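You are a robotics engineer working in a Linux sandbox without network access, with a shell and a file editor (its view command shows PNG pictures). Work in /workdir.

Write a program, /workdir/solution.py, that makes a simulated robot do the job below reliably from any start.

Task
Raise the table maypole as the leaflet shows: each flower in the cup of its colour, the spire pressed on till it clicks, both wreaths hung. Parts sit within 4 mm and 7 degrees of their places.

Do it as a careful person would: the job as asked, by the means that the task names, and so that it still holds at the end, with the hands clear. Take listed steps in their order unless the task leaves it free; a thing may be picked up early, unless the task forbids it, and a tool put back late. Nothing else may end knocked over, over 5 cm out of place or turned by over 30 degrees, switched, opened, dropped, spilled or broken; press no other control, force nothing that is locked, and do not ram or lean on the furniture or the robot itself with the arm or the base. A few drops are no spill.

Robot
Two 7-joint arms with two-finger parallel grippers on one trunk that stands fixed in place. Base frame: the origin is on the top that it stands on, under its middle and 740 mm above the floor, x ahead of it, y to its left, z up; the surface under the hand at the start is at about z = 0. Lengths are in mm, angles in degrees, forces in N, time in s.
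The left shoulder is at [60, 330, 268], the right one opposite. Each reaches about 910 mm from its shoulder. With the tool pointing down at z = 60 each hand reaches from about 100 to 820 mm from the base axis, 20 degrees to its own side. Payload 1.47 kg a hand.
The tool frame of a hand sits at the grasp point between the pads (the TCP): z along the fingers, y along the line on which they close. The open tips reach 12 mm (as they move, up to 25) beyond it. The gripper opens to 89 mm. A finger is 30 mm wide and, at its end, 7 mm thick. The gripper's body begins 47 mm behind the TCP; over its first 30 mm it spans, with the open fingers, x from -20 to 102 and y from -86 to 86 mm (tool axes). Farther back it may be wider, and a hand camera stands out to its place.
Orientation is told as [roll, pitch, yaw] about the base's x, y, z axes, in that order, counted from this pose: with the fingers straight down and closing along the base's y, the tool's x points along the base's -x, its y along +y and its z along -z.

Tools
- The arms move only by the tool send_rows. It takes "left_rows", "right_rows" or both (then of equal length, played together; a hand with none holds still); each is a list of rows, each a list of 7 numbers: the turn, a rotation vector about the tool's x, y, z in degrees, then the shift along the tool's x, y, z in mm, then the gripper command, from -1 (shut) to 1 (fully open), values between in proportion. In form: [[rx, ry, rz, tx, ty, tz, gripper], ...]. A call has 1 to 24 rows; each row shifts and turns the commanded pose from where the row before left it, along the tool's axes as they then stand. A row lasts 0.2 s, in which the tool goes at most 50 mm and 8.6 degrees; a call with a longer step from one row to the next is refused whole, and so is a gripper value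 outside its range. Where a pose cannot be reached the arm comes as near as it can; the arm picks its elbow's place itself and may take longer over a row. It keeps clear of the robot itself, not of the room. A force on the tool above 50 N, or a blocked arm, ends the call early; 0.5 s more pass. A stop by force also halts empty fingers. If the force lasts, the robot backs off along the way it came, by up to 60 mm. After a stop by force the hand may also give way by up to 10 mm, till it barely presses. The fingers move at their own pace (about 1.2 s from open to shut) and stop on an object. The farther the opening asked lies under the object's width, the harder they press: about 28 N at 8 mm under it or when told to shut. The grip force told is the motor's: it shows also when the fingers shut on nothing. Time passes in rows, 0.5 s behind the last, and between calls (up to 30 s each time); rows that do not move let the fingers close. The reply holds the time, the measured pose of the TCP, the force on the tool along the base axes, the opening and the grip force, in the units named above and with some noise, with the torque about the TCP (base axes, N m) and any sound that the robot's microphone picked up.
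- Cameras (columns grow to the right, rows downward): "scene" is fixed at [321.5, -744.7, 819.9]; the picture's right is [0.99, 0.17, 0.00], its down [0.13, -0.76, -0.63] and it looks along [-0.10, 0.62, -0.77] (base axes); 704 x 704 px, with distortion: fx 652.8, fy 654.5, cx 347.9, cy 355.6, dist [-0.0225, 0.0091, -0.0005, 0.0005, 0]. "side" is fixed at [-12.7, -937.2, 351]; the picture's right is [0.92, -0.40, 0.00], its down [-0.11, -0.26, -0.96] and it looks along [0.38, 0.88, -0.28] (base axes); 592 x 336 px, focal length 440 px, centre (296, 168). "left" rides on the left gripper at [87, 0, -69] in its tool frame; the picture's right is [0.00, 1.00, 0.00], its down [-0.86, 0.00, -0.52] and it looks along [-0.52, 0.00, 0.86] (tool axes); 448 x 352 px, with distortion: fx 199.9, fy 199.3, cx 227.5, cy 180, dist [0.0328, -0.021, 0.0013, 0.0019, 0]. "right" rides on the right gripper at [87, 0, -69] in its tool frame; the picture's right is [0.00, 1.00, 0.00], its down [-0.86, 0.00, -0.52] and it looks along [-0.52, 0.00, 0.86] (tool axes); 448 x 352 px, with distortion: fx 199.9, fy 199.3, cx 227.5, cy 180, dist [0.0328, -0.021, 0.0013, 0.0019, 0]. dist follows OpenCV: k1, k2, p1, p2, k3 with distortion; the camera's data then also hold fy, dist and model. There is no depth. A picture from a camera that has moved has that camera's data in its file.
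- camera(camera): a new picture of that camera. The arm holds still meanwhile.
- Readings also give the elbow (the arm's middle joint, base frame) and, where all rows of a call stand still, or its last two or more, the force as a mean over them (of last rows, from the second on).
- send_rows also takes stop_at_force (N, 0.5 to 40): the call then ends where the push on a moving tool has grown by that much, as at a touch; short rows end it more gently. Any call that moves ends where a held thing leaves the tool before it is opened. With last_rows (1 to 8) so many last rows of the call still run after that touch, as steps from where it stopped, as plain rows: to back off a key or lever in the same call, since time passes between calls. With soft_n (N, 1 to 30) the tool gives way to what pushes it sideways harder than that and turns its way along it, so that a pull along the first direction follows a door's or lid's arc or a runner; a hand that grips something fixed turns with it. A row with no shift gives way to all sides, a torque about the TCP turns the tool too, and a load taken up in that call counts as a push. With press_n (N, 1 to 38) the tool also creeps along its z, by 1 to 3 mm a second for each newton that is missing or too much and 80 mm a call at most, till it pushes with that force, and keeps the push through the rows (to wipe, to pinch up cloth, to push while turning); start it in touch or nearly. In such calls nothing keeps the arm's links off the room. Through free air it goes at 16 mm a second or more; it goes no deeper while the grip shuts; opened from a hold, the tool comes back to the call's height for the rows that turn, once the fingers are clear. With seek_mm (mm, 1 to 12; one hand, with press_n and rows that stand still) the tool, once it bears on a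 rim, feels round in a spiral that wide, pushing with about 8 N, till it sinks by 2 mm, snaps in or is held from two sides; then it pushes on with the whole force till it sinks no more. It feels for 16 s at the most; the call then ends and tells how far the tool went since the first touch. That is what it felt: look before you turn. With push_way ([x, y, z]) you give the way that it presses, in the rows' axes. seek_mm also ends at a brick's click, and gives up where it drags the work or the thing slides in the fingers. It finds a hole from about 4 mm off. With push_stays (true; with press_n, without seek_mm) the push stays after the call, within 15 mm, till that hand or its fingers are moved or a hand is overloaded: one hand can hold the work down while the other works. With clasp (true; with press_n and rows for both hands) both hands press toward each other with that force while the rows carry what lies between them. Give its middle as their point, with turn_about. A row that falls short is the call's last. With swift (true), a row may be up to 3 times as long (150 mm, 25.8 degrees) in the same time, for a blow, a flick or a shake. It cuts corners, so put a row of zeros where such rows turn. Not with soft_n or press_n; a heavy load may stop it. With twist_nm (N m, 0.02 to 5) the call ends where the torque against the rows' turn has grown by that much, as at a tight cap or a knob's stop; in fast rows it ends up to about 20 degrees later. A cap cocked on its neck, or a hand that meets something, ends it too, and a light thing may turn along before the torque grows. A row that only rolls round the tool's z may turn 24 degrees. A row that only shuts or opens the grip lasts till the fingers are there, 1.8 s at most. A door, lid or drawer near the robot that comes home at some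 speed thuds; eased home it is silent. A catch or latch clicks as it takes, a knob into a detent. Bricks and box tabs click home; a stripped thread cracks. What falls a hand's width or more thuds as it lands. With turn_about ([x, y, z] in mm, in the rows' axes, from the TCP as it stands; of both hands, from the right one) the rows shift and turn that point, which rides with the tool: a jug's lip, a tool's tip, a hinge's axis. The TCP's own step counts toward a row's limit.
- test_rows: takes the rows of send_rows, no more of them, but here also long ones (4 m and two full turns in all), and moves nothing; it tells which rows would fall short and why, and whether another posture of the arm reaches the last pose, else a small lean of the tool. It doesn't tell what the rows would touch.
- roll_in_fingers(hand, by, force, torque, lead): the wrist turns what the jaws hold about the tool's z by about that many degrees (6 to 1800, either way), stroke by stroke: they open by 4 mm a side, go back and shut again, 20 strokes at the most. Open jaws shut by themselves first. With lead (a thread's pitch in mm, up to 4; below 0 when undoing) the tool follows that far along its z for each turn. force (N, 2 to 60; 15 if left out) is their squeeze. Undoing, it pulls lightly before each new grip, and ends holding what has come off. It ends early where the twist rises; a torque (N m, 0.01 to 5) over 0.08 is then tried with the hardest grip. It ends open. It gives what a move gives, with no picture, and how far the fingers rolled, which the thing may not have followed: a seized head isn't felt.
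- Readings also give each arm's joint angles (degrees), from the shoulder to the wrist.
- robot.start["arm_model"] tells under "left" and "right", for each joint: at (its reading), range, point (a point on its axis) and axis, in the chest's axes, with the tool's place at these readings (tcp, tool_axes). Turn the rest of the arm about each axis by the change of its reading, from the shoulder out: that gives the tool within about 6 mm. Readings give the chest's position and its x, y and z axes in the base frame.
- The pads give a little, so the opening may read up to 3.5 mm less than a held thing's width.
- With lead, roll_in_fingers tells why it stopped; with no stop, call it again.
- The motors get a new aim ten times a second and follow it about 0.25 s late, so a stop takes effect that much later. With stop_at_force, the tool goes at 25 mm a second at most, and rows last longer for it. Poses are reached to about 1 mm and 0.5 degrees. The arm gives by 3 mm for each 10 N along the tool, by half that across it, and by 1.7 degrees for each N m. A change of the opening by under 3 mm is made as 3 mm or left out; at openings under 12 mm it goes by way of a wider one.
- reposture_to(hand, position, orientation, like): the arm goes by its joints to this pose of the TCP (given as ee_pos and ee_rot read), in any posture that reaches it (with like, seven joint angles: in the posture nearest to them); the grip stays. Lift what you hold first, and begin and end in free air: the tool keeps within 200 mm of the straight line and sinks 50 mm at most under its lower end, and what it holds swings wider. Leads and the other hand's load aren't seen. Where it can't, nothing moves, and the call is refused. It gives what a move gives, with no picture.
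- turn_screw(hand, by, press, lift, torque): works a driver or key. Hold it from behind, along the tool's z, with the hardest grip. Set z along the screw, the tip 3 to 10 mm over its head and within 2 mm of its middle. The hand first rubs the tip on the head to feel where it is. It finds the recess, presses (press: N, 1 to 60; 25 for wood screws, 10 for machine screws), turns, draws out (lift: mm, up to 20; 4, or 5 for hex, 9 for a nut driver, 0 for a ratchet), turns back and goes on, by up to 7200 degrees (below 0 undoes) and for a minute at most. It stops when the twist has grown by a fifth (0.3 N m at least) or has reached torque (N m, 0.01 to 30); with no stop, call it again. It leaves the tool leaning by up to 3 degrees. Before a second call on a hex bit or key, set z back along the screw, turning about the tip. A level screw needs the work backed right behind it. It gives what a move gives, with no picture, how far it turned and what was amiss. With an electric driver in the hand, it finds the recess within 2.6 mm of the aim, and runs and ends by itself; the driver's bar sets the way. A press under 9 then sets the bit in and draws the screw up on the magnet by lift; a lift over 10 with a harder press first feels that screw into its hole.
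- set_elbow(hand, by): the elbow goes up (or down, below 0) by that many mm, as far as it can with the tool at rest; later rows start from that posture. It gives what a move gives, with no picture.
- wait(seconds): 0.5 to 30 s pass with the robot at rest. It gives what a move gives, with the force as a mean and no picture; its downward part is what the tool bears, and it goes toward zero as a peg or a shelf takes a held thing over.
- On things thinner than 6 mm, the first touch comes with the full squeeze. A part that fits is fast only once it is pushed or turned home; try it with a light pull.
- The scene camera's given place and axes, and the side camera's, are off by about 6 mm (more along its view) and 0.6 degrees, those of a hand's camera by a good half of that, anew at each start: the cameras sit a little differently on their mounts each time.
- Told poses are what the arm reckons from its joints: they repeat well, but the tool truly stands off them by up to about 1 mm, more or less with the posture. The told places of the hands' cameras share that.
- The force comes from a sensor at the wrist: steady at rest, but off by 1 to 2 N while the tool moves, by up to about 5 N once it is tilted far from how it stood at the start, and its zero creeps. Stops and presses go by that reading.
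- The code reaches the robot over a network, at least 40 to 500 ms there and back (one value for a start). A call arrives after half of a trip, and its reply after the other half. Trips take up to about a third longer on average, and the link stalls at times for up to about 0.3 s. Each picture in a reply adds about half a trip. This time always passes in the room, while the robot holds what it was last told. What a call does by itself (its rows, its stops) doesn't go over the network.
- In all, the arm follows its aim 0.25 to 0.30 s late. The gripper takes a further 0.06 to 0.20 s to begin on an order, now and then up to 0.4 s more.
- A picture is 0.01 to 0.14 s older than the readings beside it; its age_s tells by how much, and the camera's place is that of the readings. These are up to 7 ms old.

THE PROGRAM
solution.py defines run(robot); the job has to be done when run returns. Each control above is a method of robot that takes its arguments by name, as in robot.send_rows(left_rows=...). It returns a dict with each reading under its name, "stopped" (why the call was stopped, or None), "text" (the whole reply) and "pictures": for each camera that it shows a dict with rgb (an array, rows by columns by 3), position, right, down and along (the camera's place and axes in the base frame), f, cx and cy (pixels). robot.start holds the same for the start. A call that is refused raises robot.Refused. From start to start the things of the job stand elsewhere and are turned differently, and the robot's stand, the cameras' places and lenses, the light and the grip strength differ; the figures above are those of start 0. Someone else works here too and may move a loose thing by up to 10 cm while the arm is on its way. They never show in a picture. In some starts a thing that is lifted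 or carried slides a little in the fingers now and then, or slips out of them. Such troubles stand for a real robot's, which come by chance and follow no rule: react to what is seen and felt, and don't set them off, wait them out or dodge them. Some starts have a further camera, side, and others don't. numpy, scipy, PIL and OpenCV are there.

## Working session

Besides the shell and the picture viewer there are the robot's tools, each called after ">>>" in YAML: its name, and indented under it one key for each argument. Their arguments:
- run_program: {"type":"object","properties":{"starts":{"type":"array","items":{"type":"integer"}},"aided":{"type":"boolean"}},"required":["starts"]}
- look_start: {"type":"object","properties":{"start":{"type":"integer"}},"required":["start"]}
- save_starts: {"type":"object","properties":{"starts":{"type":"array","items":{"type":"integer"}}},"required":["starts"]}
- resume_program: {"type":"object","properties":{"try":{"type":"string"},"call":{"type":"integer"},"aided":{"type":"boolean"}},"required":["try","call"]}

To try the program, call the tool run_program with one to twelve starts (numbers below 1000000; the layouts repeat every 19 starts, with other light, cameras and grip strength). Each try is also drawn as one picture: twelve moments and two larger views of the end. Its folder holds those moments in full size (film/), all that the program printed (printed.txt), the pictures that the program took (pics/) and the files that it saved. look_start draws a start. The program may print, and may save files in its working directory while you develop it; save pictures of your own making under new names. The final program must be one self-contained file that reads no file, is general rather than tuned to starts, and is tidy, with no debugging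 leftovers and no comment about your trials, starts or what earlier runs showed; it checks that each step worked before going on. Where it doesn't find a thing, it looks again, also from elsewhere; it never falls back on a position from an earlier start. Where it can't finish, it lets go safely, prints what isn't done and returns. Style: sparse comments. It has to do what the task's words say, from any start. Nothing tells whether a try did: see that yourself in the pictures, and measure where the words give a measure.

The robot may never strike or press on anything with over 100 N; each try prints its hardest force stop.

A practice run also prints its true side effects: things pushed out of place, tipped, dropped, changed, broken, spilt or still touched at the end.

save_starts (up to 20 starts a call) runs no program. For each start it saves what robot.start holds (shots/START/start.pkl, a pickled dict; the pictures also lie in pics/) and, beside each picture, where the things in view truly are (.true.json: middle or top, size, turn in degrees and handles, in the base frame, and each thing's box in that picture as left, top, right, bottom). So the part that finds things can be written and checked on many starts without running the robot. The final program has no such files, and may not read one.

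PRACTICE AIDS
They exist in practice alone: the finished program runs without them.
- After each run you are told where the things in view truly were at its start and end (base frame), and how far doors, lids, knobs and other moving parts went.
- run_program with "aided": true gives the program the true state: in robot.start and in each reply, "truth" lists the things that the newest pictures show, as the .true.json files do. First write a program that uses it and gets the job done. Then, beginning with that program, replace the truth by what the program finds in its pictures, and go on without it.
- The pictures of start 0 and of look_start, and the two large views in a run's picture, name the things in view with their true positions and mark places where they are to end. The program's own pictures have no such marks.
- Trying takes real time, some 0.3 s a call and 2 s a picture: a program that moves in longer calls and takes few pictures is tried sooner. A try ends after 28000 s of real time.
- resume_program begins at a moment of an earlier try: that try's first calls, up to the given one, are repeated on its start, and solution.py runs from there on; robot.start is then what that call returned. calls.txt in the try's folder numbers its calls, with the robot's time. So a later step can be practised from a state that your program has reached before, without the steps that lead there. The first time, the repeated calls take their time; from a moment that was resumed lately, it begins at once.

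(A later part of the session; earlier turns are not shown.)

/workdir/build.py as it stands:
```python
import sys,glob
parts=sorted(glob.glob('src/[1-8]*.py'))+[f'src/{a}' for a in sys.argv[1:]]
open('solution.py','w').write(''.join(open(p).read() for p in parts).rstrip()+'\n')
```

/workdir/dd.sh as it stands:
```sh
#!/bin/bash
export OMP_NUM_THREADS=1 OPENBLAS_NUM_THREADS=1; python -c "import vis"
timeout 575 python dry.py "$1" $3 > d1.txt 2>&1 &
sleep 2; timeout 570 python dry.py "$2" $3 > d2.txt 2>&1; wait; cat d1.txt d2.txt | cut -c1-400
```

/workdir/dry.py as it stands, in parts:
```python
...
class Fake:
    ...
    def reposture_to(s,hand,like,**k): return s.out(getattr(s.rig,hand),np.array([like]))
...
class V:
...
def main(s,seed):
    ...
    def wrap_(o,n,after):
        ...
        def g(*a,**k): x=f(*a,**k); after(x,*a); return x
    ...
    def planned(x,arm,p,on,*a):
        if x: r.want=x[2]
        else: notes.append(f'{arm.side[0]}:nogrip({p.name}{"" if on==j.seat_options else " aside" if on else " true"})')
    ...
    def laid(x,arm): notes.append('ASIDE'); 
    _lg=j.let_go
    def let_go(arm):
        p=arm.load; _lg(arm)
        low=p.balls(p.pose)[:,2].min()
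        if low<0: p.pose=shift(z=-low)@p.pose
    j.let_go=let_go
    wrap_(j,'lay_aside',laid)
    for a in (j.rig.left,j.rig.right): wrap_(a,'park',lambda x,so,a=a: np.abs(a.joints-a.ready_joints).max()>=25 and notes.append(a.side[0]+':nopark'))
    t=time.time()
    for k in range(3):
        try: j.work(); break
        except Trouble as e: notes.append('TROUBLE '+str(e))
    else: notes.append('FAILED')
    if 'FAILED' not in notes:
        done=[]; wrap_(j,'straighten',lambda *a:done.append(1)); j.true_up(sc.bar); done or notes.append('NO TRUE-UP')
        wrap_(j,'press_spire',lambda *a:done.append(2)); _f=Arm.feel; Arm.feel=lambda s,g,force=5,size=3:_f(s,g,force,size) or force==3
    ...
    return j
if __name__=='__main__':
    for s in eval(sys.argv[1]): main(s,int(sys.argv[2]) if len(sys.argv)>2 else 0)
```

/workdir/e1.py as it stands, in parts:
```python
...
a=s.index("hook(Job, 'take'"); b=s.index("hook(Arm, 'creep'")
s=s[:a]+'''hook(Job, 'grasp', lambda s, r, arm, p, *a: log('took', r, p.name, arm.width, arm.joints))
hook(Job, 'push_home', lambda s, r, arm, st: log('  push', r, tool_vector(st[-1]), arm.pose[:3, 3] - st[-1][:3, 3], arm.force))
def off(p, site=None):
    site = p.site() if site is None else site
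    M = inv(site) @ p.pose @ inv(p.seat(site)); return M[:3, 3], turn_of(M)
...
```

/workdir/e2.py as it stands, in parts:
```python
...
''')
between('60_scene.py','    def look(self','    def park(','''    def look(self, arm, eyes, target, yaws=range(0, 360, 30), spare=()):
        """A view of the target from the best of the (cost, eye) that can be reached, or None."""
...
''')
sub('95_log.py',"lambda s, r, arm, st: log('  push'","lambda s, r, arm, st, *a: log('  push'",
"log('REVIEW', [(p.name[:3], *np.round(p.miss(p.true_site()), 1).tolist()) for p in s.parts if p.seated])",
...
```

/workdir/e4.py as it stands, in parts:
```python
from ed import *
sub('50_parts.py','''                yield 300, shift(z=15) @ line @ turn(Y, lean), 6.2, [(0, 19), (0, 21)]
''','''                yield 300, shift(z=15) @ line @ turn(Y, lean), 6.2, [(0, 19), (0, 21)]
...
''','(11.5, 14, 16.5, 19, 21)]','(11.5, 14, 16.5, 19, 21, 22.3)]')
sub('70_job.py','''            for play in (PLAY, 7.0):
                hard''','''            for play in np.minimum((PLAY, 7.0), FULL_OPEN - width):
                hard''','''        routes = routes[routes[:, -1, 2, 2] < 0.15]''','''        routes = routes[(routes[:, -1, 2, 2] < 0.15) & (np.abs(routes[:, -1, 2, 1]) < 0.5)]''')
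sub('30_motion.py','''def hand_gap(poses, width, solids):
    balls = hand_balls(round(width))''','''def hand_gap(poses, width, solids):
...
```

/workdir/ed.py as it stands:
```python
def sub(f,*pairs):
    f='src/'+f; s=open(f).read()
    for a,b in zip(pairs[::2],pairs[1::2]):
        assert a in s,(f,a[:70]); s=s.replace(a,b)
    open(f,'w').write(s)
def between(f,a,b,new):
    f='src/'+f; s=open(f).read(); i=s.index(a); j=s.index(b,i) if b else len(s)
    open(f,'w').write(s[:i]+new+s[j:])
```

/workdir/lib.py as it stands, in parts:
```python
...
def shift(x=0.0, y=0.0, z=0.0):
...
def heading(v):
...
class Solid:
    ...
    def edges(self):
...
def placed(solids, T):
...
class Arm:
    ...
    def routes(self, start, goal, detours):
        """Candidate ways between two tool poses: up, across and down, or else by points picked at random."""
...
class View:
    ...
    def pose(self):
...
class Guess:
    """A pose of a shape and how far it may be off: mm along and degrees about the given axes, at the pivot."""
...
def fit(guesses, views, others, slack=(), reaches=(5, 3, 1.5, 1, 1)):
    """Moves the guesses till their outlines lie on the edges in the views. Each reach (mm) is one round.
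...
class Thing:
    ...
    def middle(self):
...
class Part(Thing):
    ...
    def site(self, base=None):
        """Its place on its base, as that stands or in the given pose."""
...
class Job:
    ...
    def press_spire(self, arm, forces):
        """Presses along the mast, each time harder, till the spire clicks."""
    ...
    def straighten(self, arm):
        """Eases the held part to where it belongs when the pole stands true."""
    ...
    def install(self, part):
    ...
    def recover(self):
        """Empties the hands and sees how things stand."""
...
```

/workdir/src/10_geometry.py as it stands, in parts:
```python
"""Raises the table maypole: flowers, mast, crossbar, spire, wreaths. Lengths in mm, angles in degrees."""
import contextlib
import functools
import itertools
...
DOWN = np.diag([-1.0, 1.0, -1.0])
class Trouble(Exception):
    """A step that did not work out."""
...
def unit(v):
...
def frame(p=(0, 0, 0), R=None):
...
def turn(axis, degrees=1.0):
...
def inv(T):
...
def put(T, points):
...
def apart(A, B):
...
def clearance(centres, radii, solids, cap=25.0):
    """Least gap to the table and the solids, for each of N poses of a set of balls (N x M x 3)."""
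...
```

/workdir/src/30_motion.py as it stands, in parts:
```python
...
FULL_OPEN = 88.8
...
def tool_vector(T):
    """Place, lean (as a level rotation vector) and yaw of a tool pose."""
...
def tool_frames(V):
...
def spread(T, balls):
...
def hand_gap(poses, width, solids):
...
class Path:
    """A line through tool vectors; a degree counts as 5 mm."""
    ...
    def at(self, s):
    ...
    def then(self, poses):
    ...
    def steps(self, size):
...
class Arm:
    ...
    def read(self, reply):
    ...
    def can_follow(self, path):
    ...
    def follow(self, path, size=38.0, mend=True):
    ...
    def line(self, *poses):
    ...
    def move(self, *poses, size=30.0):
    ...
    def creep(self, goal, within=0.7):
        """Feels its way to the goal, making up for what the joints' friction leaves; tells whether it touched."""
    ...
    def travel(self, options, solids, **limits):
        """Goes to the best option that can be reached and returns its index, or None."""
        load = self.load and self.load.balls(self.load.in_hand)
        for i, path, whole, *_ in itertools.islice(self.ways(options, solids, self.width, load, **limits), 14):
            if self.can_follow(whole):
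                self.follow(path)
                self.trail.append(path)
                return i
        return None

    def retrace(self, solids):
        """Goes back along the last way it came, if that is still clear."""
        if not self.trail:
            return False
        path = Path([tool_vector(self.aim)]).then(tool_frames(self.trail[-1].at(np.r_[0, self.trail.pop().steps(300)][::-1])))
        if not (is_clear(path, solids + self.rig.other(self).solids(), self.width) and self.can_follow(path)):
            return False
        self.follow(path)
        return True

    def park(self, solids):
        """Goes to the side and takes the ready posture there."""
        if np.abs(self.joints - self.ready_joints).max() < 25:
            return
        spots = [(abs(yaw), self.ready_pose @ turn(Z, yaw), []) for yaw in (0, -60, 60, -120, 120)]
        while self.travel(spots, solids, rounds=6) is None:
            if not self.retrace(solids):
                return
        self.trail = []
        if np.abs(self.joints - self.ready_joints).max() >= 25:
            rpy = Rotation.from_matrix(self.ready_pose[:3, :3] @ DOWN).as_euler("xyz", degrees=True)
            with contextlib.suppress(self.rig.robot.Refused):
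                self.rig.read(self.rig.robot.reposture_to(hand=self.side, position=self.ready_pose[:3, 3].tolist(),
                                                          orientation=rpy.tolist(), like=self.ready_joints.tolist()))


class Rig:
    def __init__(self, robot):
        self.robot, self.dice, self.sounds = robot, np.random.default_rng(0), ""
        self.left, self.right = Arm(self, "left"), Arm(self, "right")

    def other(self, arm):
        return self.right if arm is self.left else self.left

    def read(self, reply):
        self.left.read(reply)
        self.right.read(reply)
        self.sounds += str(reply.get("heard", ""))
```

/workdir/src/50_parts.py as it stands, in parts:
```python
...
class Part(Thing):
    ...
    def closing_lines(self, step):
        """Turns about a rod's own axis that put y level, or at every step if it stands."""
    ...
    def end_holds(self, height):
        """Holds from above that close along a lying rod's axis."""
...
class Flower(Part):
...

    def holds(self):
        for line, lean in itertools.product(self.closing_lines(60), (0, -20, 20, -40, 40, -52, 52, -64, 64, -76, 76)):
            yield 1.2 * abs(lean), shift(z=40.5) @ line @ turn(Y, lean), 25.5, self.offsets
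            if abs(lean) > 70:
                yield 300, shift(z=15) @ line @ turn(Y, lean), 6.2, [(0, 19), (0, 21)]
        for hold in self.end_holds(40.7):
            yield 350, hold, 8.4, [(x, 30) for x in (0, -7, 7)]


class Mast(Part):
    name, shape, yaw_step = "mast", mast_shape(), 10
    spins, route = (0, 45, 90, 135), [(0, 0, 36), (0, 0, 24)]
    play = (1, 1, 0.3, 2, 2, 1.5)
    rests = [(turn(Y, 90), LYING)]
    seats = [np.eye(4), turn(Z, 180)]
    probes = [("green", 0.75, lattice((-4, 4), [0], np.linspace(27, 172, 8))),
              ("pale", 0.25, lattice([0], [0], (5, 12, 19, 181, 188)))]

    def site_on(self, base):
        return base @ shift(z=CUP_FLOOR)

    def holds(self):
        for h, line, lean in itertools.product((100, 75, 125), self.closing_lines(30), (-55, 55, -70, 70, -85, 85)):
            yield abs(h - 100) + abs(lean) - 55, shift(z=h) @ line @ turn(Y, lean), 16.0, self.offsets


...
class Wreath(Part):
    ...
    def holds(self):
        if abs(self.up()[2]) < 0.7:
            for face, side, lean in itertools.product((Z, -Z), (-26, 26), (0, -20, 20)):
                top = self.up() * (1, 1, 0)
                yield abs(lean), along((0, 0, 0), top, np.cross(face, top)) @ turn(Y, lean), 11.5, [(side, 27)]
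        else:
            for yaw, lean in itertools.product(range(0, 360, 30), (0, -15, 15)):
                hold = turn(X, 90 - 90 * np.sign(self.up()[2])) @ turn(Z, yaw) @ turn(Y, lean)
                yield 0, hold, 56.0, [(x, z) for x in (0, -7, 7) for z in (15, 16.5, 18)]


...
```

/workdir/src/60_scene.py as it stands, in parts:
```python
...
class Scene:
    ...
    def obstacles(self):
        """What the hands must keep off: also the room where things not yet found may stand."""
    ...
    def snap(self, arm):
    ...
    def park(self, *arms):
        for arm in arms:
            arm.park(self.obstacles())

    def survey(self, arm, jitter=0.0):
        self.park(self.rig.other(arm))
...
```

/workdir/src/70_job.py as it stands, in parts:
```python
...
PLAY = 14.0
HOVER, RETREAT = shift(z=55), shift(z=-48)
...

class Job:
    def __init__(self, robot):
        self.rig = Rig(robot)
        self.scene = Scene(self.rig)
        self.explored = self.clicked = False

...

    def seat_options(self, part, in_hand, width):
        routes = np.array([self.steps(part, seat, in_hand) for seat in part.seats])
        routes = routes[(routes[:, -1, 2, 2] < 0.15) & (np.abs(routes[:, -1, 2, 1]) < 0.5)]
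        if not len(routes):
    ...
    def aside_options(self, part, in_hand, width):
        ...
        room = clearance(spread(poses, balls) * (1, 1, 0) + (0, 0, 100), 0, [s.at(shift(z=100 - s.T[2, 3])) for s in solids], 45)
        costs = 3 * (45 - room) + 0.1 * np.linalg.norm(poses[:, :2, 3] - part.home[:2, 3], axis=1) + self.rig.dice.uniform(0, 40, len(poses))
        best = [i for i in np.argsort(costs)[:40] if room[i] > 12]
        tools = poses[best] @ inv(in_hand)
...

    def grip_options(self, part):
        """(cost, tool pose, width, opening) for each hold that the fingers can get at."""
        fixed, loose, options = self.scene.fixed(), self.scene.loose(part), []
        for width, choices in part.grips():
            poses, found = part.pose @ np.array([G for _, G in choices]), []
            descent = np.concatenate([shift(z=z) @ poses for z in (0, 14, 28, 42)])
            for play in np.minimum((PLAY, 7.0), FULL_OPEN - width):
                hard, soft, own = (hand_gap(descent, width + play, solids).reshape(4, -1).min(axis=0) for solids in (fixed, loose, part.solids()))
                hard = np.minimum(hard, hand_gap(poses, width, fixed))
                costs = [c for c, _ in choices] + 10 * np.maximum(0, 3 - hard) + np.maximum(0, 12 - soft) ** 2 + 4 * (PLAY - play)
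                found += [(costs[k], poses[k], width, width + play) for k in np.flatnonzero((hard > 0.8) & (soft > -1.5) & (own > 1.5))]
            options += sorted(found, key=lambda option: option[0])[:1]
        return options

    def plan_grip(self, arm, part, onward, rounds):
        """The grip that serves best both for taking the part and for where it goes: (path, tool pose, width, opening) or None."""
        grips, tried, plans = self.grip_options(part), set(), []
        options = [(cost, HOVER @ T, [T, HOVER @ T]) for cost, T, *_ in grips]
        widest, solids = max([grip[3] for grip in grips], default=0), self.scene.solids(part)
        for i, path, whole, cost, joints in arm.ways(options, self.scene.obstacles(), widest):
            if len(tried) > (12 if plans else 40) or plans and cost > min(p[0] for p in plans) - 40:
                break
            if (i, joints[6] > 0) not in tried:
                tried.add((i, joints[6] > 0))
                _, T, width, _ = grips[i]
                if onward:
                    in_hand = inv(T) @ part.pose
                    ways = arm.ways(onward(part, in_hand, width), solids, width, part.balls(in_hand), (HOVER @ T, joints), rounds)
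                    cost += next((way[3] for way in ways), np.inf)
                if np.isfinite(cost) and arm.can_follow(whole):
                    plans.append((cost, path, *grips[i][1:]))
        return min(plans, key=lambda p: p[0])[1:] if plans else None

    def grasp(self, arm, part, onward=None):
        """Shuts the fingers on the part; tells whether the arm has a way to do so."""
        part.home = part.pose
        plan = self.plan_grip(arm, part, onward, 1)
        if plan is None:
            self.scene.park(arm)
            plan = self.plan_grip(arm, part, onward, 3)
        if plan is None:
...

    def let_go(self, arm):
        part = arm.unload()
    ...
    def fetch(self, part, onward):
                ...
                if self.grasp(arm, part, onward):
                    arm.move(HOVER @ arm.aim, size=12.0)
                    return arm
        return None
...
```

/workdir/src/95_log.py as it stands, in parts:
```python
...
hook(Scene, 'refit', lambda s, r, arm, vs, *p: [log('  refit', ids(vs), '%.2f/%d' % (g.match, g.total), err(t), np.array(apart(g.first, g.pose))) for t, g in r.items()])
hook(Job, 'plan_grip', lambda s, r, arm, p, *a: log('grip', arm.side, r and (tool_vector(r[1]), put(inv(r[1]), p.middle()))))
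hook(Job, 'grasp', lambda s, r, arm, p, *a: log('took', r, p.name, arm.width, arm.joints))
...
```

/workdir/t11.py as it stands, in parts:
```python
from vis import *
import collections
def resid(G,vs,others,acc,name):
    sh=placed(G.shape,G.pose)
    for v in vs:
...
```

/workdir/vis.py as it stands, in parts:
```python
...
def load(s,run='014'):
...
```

```bash
cd /workdir && cat > e5.py <<'E'
from ed import *
between('70_job.py','    def grip_options','    def let_go','''    def grip_options(self, part):
        """For each hold that the fingers can get at, its best grip."""
        fixed, loose, balls, grips = self.scene.fixed(), self.scene.loose(part), part.balls(part.pose), []
        for width, choices in part.grips():
            poses, found = part.pose @ np.array([G for _, G in choices]), []
            for slant in (0, 2):
                lift = 55 * unit(Z - slant * poses[0, :3, 2])
                rises = np.array([frame(share * lift) for share in np.linspace(0, 1, 5)])
                if slant and (found or clearance(spread(rises[1:], balls), 0, fixed + loose).min() < 0):
                    break
                for play in np.minimum((PLAY, 7.0), FULL_OPEN - width):
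                    hard, soft, own = (hand_gap((rises[:, None] @ poses).reshape(-1, 4, 4), width + play, solids).reshape(5, -1)
                                       for solids in (fixed, loose, part.solids()))
                    room = hard[-1] > 8
                    hard, soft, own = np.minimum(hard.min(axis=0), hand_gap(poses, width, fixed)), soft.min(axis=0), own.min(axis=0)
                    costs = [c for c, _ in choices] + 10 * np.maximum(0, 3 - hard) + np.maximum(0, 12 - soft) ** 2 + 4 * (PLAY - play)
                    found += [Grip(costs[k], poses[k], rises[-1], width, width + play)
                              for k in np.flatnonzero(room & (hard > 0.6) & (soft > -1.5) & (own > 1.5))]
            grips += sorted(found, key=lambda grip: grip.cost)[:1]
        return grips

    def plan_grip(self, arm, part, onward, rounds):
        """The path and the grip that serve best both for taking the part and for where it goes, or None."""
        grips, tried, plans = self.grip_options(part), set(), []
        options = [(g.cost, g.lift @ g.pose, [g.pose, g.lift @ g.pose]) for g in grips]
        widest, solids = max([g.opening for g in grips], default=0), self.scene.solids(part)
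        for i, path, whole, cost, joints in arm.ways(options, self.scene.obstacles(), widest):
            if len(tried) > (12 if plans else 40) or plans and cost > min(p[0] for p in plans) - 40:
                break
            if (i, joints[6] > 0) not in tried:
                tried.add((i, joints[6] > 0))
                in_hand, width = inv(grips[i].pose) @ part.pose, grips[i].width
                if onward:
                    ways = arm.ways(onward(part, in_hand, width), solids, width, part.balls(in_hand), (options[i][1], joints), rounds)
                    cost += next((way[3] for way in ways), np.inf)
                if np.isfinite(cost) and arm.can_follow(whole):
                    plans.append((cost, path, grips[i]))
        return min(plans, key=lambda p: p[0])[1:] if plans else None

    def grasp(self, arm, part, onward=None):
        """Shuts the fingers on the part, and lifts it if it is to go somewhere; tells whether the arm has a way to do so."""
        part.home = part.pose
        plan = self.plan_grip(arm, part, onward, 1)
        if plan is None:
            self.scene.park(arm)
            plan = self.plan_grip(arm, part, onward, 3)
        if plan is None:
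            return False
        path, grip = plan
        in_hand = inv(grip.pose) @ part.pose
        arm.grip(grip.opening)
        arm.follow(path)
        arm.trail.append(path)
        guess = Guess(part.shape, part.pose, (0.8, 0.8, 0.3, 0.3, 0.3, 1))
        fit([guess], [self.scene.snap(arm)], self.scene.solids(part), reaches=(3, 1.5, 1))
        if guess.match < 0.35:
            raise Trouble(f"the {part.name} is not under the hand")
        part.pose, goal = guess.pose, guess.pose @ inv(in_hand)
        if arm.creep(goal) and apart(arm.pose, goal)[0] > 3:
            arm.move(grip.lift @ goal)
            raise Trouble(f"the fingers met something on the way to the {part.name}")
        arm.grip(0)
        if not max(1.5, grip.width - 4) < arm.width < grip.width + 3:
            arm.grip(grip.opening)
            arm.move(grip.lift @ goal)
            raise Trouble(f"the fingers missed the {part.name}")
        in_hand[[0, 2], 3] = (inv(arm.pose) @ part.pose)[[0, 2], 3]
        arm.load, part.in_hand, part.width = part, in_hand, grip.width
        if onward:
            arm.move(grip.lift @ goal, size=12.0)
        return True

''')
sub('70_job.py','''                    arm.move(HOVER @ arm.aim, size=12.0)
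                    return arm''','''                    return arm''',
'''

class Job:''','''Grip = collections.namedtuple("Grip", "cost pose lift width opening")


class Job:''')
sub('10_geometry.py','import contextlib\n','import collections\nimport contextlib\n')
sub('60_scene.py','''        for arm in arms:
            arm.park(self.obstacles())
''','''        for arm in arms:
            if not arm.park(self.obstacles()) and self.rig.other(arm).park(self.obstacles()):
                arm.park(self.obstacles())
''')
between('30_motion.py','    def park(','class Rig','''    def is_ready(self):
        return np.abs(self.joints - self.ready_joints).max() < 25

    def park(self, solids):
        """Goes to the side and takes the ready posture there; tells whether it got there."""
        spots = [(abs(yaw), self.ready_pose @ turn(Z, yaw), []) for yaw in (0, -60, 60, -120, 120)]
        while not self.is_ready() and self.travel(spots, solids, rounds=6) is None:
            if not self.retrace(solids):
                return False
        self.trail = []
        if not self.is_ready():
            rpy = Rotation.from_matrix(self.ready_pose[:3, :3] @ DOWN).as_euler("xyz", degrees=True)
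            with contextlib.suppress(self.rig.robot.Refused):
                self.rig.read(self.rig.robot.reposture_to(hand=self.side, position=self.ready_pose[:3, 3].tolist(),
                                                          orientation=rpy.tolist(), like=self.ready_joints.tolist()))
        return True


''')
sub('30_motion.py','''        path = Path([tool_vector(self.aim)]).then(tool_frames(self.trail[-1].at(np.r_[0, self.trail.pop().steps(300)][::-1])))
''','''        path = self.line(*tool_frames(self.trail[-1].at(np.r_[0, self.trail[-1].steps(300)][::-1])))
''','''        self.follow(path)
        return True
''','''        self.follow(path)
        self.trail.pop()
        return True
''')
sub('95_log.py',"r and (tool_vector(r[1]), put(inv(r[1]), p.middle()))","r and (round(r[1].cost), r[1].width, r[1].opening, tool_vector(r[1].pose), put(inv(r[1].pose), p.middle()))")
s=open('dry.py').read().replace("r.want=x[2]","r.want=x[1].width").replace("for a in (j.rig.left,j.rig.right): wrap_(a,'park',lambda x,so,a=a: np.abs(a.joints-a.ready_joints).max()>=25 and notes.append(a.side[0]+':nopark'))","wrap_(sc,'park',lambda x,*arms: [a.is_ready() or notes.append(a.side[0]+':nopark') for a in arms])")
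open('dry.py','w').write(s)
E
python e5.py; ./dd.sh "[0,1]" "[3,18]" 0; python - <<'E'
import pickle
r=pickle.load(open('/workdir/shots/0/start.pkl','rb')); print(r['arm_model']['left']['range'])
E
```

```text
0 0 44s 306 l:nogrip(red flower)x2 r:nogrip(red flower)
1 0 41s 296 
3 0 41s 292 
18 0 40s 290 
[[-175.0, 175.0], [-116.0, 118.0], [-175.0, 175.0], [-3.0, 181.0], [-175.0, 175.0], [-95.0, 178.0], [-175.0, 175.0]]
```

```bash
cd /workdir && cat > dry2.py <<'E'
"""Only one displaced part per case: python dry2.py KIND first last"""
import dry
from dry import *
kind=sys.argv[1]; base_layout=dry.layout; base_work=Job.work
def layout(s,seed,sc):
    base_layout(s,0,sc); dice=np.random.default_rng(seed)
    p={'f':sc.flowers[dice.integers(7)],'s':sc.spire,'m':sc.mast,'c':sc.bar,'w':sc.wreaths[0]}[kind[0]]
    for o in sc.parts[:sc.parts.index(p)]: o.pose=o.site()@o.seats[0]; o.seated=True
    c0=p.middle() if len(kind)==1 else (p.middle()*(u:=dice.uniform(0,1))+sc.foot.middle()*(1-u))
    for _ in range(500):
        R={'f':turn(Y,76)@turn(Z,30),'s':turn(Y,87.7),'m':turn(Y,90)@turn(Z,dice.uniform(0,360)),'c':turn(X,dice.choice([0,90,270])),'w':np.eye(4)}[kind[0]]
        P=turn(Z,dice.uniform(0,360))@R; pts=np.concatenate([x.edges[:,0] for x in placed(p.shape,P)]); mid=pts.mean(0)
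        a=dice.uniform(0,6.3); c=c0[:2]+dice.uniform(20,100)*np.array([np.cos(a),np.sin(a)])
        on=any(np.all(np.abs(put(inv(b.pose),(*c,0))[:2]-(0,o))<(145,160)) for b,o in ((sc.flower_board,0),(sc.pole_board,45)))
        P=shift(c[0]-mid[0],c[1]-mid[1],9*on-pts[:,2].min()+0.01)@P
        q=np.concatenate([x.edges[:,0] for x in placed(p.shape,P)])
        if clearance(q[None]+(0,0,0.5),0,sc.solids(p))[0]>0.3: break
    p.pose=P; dry.P=p; print(p.name,np.round(p.middle()),'on' if on else 'off',round(heading(P[:3,2])),end=' ')
dry.layout=layout
Job.work=lambda j:(j.recover(),j.install(dry.P))
Job.true_up=lambda j,p:j.straighten(None); Job.straighten=lambda *a:None; Job.press_from_above=lambda j:j.press_spire(None,()); Job.press_spire=lambda *a:None
if __name__=='__main__':
    for seed in range(int(sys.argv[2]),int(sys.argv[3])): main(seed%19,seed)
E
export OMP_NUM_THREADS=1 OPENBLAS_NUM_THREADS=1; timeout 560 python dry2.py f 100 160 > d1.txt 2>&1 & sleep 2;  timeout 560 python dry2.py s 200 250 > d2.txt 2>&1; wait; wc -l d1.txt d2.txt; grep -hE "TROUB|ASIDE|nopark|Error|watch" d1.txt d2.txt | sed 's/ flower//g' | cut -c1-260
```

```text
  60 d1.txt
  50 d2.txt
 110 total
blue [317. 116.  20.] on 79 10 105 12s 48 l:nogrip(blue)x2 r:nogrip(blue)x2 ASIDE
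red [187. 358.  11.] off -103 11 106 30s 66 l:nogrip(red)x6 r:nogrip(red)x6 l:nogrip(red aside)x6 r:nogrip(red aside)x6 TROUBLE no way to take the redx3 FAILED
red [169. 257.  11.] off -179 14 109 13s 51 l:nogrip(red)x3 r:nogrip(red)x2 ASIDE
purple [379.  42.  20.] on -103 15 110 14s 48 l:nogrip(purple)x2 r:nogrip(purple)x2 ASIDE
yellow [454.  77.  20.] on 61 18 113 15s 49 l:nogrip(yellow)x2 r:nogrip(yellow)x2 ASIDE
yellow [398. 107.  20.] on -169 5 119 16s 49 l:nogrip(yellow)x2 r:nogrip(yellow)x2 ASIDE
blue [321. 261.  20.] on -101 7 121 11s 47 l:nogrip(blue)x2 r:nogrip(blue)x2 ASIDE
red [191. 374.  20.] on -168 17 131 33s 66 l:nogrip(red)x6 r:nogrip(red)x6 l:nogrip(red aside)x6 r:nogrip(red aside)x6 TROUBLE no way to take the redx3 FAILED
red [150. 313.  11.] off 130 0 133 25s 55 l:nogrip(red)x6 r:nogrip(red)x6 l:nogrip(red aside)x6 r:nogrip(red aside)x6 TROUBLE no way to take the redx3 FAILED
red [112. 188.  11.] off 154 4 137 13s 53 l:nogrip(red)x2 r:nogrip(red)x2 ASIDE
red [329. 147.  20.] on 83 6 139 14s 47 l:nogrip(red)x2 r:nogrip(red)x2 ASIDE
yellow [254.  51.  20.] on 106 8 141 12s 48 l:nogrip(yellow)x2 r:nogrip(yellow)x2 ASIDE
white [385. 329.  20.] on -110 14 147 12s 47 l:nogrip(white)x2 r:nogrip(white)x2 ASIDE
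red [131. 421.  11.] off -78 17 150 37s 62 l:nogrip(red)x6 r:nogrip(red)x6 l:nogrip(red aside)x6 r:nogrip(red aside)x6 TROUBLE no way to take the redx3 FAILED
purple [338. 190.  20.] on 134 0 152 22s 60 l:nogrip(purple)x4 r:nogrip(purple)x4 ASIDE TROUBLE no way to take the purple
```

```bash
cd /workdir && cat > e6.py <<'E'
from ed import *
between('50_parts.py','''    def holds(self):
        for line, lean in itertools.product(self.closing_lines(60)''','class Mast','''    def holds(self):
        for line, side in itertools.product(self.closing_lines(60), (1, -1)):
            for lean in (0, 20, 40, 52, 64, 76, 92, 108, 122)[side < 0:]:
                yield 1.2 * lean + 200 * (lean > 80), shift(z=40.5) @ line @ turn(Y, side * lean), 25.5, self.offsets
            yield 300, shift(z=15) @ line @ turn(Y, side * 76), 6.2, [(0, 19), (0, 21)]
        for hold, lean in itertools.product(self.end_holds(40.7), (0, -22, 22, -44, 44)):
            yield 350 + abs(lean), hold @ turn(Y, lean), 8.4, [(x, 30) for x in (0, -7, 7)]


''')
sub('70_job.py','''        costs = 3 * (45 - room) + 0.1 * np.linalg.norm(poses[:, :2, 3] - part.home[:2, 3], axis=1) + self.rig.dice.uniform(0, 40, len(poses))
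''','''        costs = 3 * (45 - room) + 0.15 * np.linalg.norm(poses[:, :2, 3] - (360, part.home[1, 3] / 2), axis=1)
        costs += self.rig.dice.uniform(0, 40, len(poses))
''')
E
python e6.py; cat >> dry2.py <<'E'
E
sed -i 's/for seed in range(int(sys.argv\[2\]),int(sys.argv\[3\])): main/for seed in eval(sys.argv[2]): main/' dry2.py
export OMP_NUM_THREADS=1 OPENBLAS_NUM_THREADS=1; python -c "import vis"; (timeout 560 python dry2.py f "[106,131,133,150,152]"; timeout 300 python dry2.py fx "range(300,320)") > d1.txt 2>&1 & sleep 2;  (for k in m c w; do timeout 185 python dry2.py ${k}x "range(400,412)"; done) > d2.txt 2>&1; wait; wc -l d1.txt d2.txt; grep -hE "TROUB|ASIDE|nopark|Error|watch" d1.txt d2.txt | sed 's/ flower//g' | cut -c1-260
```

```text
  25 d1.txt
  31 d2.txt
  56 total
red [187. 358.  11.] off -103 11 106 13s 53 l:nogrip(red)x2 r:nogrip(red)x2 ASIDE
red [191. 374.  20.] on -168 17 131 27s 64 l:nogrip(red)x5 r:nogrip(red)x4 ASIDE TROUBLE no way to take the red
red [150. 313.  11.] off 130 0 133 47s 55 l:nogrip(red)x6 r:nogrip(red)x6 l:nogrip(red aside)x6 r:nogrip(red aside)x6 TROUBLE no way to take the redx3 FAILED
red [131. 421.  11.] off -78 17 150 21s 58 l:nogrip(red)x3 r:nogrip(red)x2 ASIDE
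purple [338. 190.  20.] on 134 0 152 20s 50 l:nogrip(purple)x2 r:nogrip(purple)x2 ASIDE
blue [281.  65.  11.] off -29 16 301 17s 48 l:nogrip(blue)x2 r:nogrip(blue)x2 ASIDE
yellow [431. 149.  20.] on -108 7 311 14s 47 l:nogrip(yellow)x2 r:nogrip(yellow)x2 ASIDE
red [325. 135.  20.] on -93 10 314 18s 47 l:nogrip(red)x2 r:nogrip(red)x2 ASIDE
pink [ 93. 193.  11.] off 101 15 319 42s 92 l:nogrip(pink)x8 r:nogrip(pink)x6 ASIDEx2 TROUBLE no way to take the pink
mast [ 337. -204.    8.] off -26 10 409 16s 48 r:nogrip(mast)x2 l:nogrip(mast)x2 ASIDE
mast [ 303. -380.   17.] on 174 11 410 13s 49 r:nogrip(mast)x2 l:nogrip(mast)x2 ASIDE
crossbar [ 224. -262.   14.] off 111 2 401 53s 101 r:nogrip(crossbar)x12 l:nogrip(crossbar)x12 ASIDEx3 TROUBLE no way to take the crossbarx3 FAILED
wreath [ 347. -234.    6.] off 0 2 401 38s 52 r:nogrip(wreath)x6 l:nogrip(wreath)x6 r:nogrip(wreath aside)x6 l:nogrip(wreath aside)x6 TROUBLE no way to take the wreathx3 FAILED
wreath [ 459. -267.   15.] on 0 4 403 55s 55 r:nogrip(wreath)x3 l:nogrip(wreath)x4 ASIDE
wreath [ 388. -196.    6.] off 0 5 404 47s 48 r:nogrip(wreath)x6 l:nogrip(wreath)x6 r:nogrip(wreath aside)x6 l:nogrip(wreath aside)x6 TROUBLE no way to take the wreathx3 FAILED
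```

```bash
cd /workdir && python - <<'E'
from ed import *
sub('70_job.py',"routes[(routes[:, -1, 2, 2] < 0.15) & (np.abs(routes[:, -1, 2, 1]) < 0.5)]","routes[routes[:, -1, 2, 2] < 0.15]")
E
grep -E "wreath|crossbar" d2.txt | cut -c1-120; cat > t20.py <<'E'
import sys; sys.argv=['','wx','[401]']
from dry2 import *
r=Fake(pickle.load(open(f'shots/2/start.pkl','rb'))); j=Job(r); r.rig=j.rig; sc=j.scene; layout(2,401,sc); p=dry.P
print(sc.pole_board.pose[:3,3],sc.foot.pose[:3,3])
G=j.grip_options(p); print(len(G))
for w,ch in list(p.grips())[::3]:
    P=p.pose@np.array([g for _,g in ch]); print(tool_vector(P[2]),np.round(hand_gap(P[:3],w+7,sc.fixed()),1).tolist(),np.round(hand_gap(P[:3],w,sc.fixed()),1).tolist(),hand_gap(P[:3],w+7,p.solids()))
E
python t20.py
```

```text
crossbar [ 284. -365.   45.] on 0 1 400 3s 23 
crossbar [ 224. -262.   14.] off 111 2 401 53s 101 r:nogrip(crossbar)x12 l:nogrip(crossbar)x12 ASIDEx3 TROUBLE no way to
crossbar [ 331. -336.   45.] on 0 3 402 3s 23 
crossbar [ 295. -231.   45.] on 0 4 403 3s 24 
crossbar [ 281. -219.   36.] off 0 5 404 3s 25 
crossbar [ 449. -120.   36.] off 0 6 405 3s 24 
crossbar [433. -28.  36.] off 0 7 406 3s 23 
crossbar [ 296. -301.   36.] off 0 8 407 2s 23 
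crossbar [ 343. -225.   45.] on 0 9 408 3s 23 
crossbar [ 372. -209.   36.] off 0 10 409 2s 23 
crossbar [ 329. -279.   45.] on 0 11 410 3s 23 
crossbar [ 396. -366.   45.] on 0 12 411 3s 23 
wreath [ 312. -283.    6.] off 0 1 400 9s 24 
wreath [ 347. -234.    6.] off 0 2 401 38s 52 r:nogrip(wreath)x6 l:nogrip(wreath)x6 r:nogrip(wreath aside)x6 l:nogrip(wr
wreath [ 525. -372.   15.] on 0 3 402 9s 24 
wreath [ 459. -267.   15.] on 0 4 403 55s 55 r:nogrip(wreath)x3 l:nogrip(wreath)x4 ASIDE
wreath [ 388. -196.    6.] off 0 5 404 47s 48 r:nogrip(wreath)x6 l:nogrip(wreath)x6 r:nogrip(wreath aside)x6 l:nogrip(wr
wreath [ 347. -234.    6.] off 0 [ 300. -425.    0.] [ 290. -124.    0.]
0
[ 347. -234.   24.    0.   -0.   70.] [0.4, 1.9, 3.4] [-1.0, 0.5, 2.0] [0. 2. 3.]
[ 347. -234.   24.    0.   -0.  100.] [0.4, 1.9, 3.4] [-1.0, 0.5, 2.0] [0. 2. 3.]
[ 347. -234.   24.    0.   -0.  130.] [0.4, 1.9, 3.4] [-1.0, 0.5, 2.0] [0. 2. 3.]
[ 347. -234.   24.    0.   -0.  160.] [0.4, 1.9, 3.4] [-1.0, 0.5, 2.0] [0. 2. 3.]
[ 347. -234.   24.    0.   -0. -170.] [0.4, 1.9, 2.8] [-1.0, 0.5, 2.0] [0. 2. 3.]
[ 347. -234.   24.    0.   -0. -140.] [0.4, 1.9, 3.3] [-1.0, 0.5, 2.0] [0. 2. 3.]
[ 347. -234.   24.    0.   -0. -110.] [0.4, 1.9, 3.4] [-1.0, 0.5, 2.0] [0. 2. 3.]
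[ 347. -234.   24.    0.   -0.  -80.] [0.4, 1.9, 3.4] [-1.0, 0.5, 2.0] [0. 2. 3.]
[ 347. -234.   24.    0.   -0.  -50.] [0.4, 1.9, 3.4] [-1.0, 0.5, 2.0] [0. 2. 3.]
[ 347. -234.   24.    0.   -0.  -20.] [0.4, 1.9, 3.4] [-1.0, 0.5, 2.0] [0. 2. 3.]
[ 347. -234.   24.    0.   -0.   10.] [0.4, 1.9, 2.8] [-1.0, 0.5, 2.0] [0. 2. 3.]
[ 347. -234.   24.    0.   -0.   40.] [0.4, 1.9, 3.3] [-1.0, 0.5, 2.0] [0. 2. 3.]
```

```bash
cd /workdir && python - <<'E'
from ed import *
sub('50_parts.py',"itertools.product(range(0, 360, 30), (0, -15, 15))","itertools.product(range(0, 360, 30), (0, -18, 18, -40, 40))",
"yield 0, hold, 56.0, [(x, z) for x in (0, -7, 7) for z in (15, 16.5, 18)]","yield abs(lean), hold, 56.0, [(x, z) for x in (0, -8, 8, -12, 12) for z in (16.5, 18, 19)]")
E
export OMP_NUM_THREADS=1 OPENBLAS_NUM_THREADS=1; python -c "import vis"; timeout 400 python dry2.py wx "[401,403,404]" > d1.txt & timeout 400 python dry2.py cx "[401]"; wait; cut -c1-200 d1.txt; python build.py 95_log.py
```

```text
crossbar [ 224. -262.   14.] off 111 2 401 5s 24 watch(crossbar)=1
Traceback (most recent call last):
  File "/workdir/dry2.py", line 2, in <module>
    import dry
  File "/workdir/dry.py", line 2, in <module>
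    from vis import *
  File "/workdir/vis.py", line 6, in <module>
    np.set_printoptions(precision=2,suppress=True,linewidth=170)
    ^^
NameError: name 'np' is not defined
```

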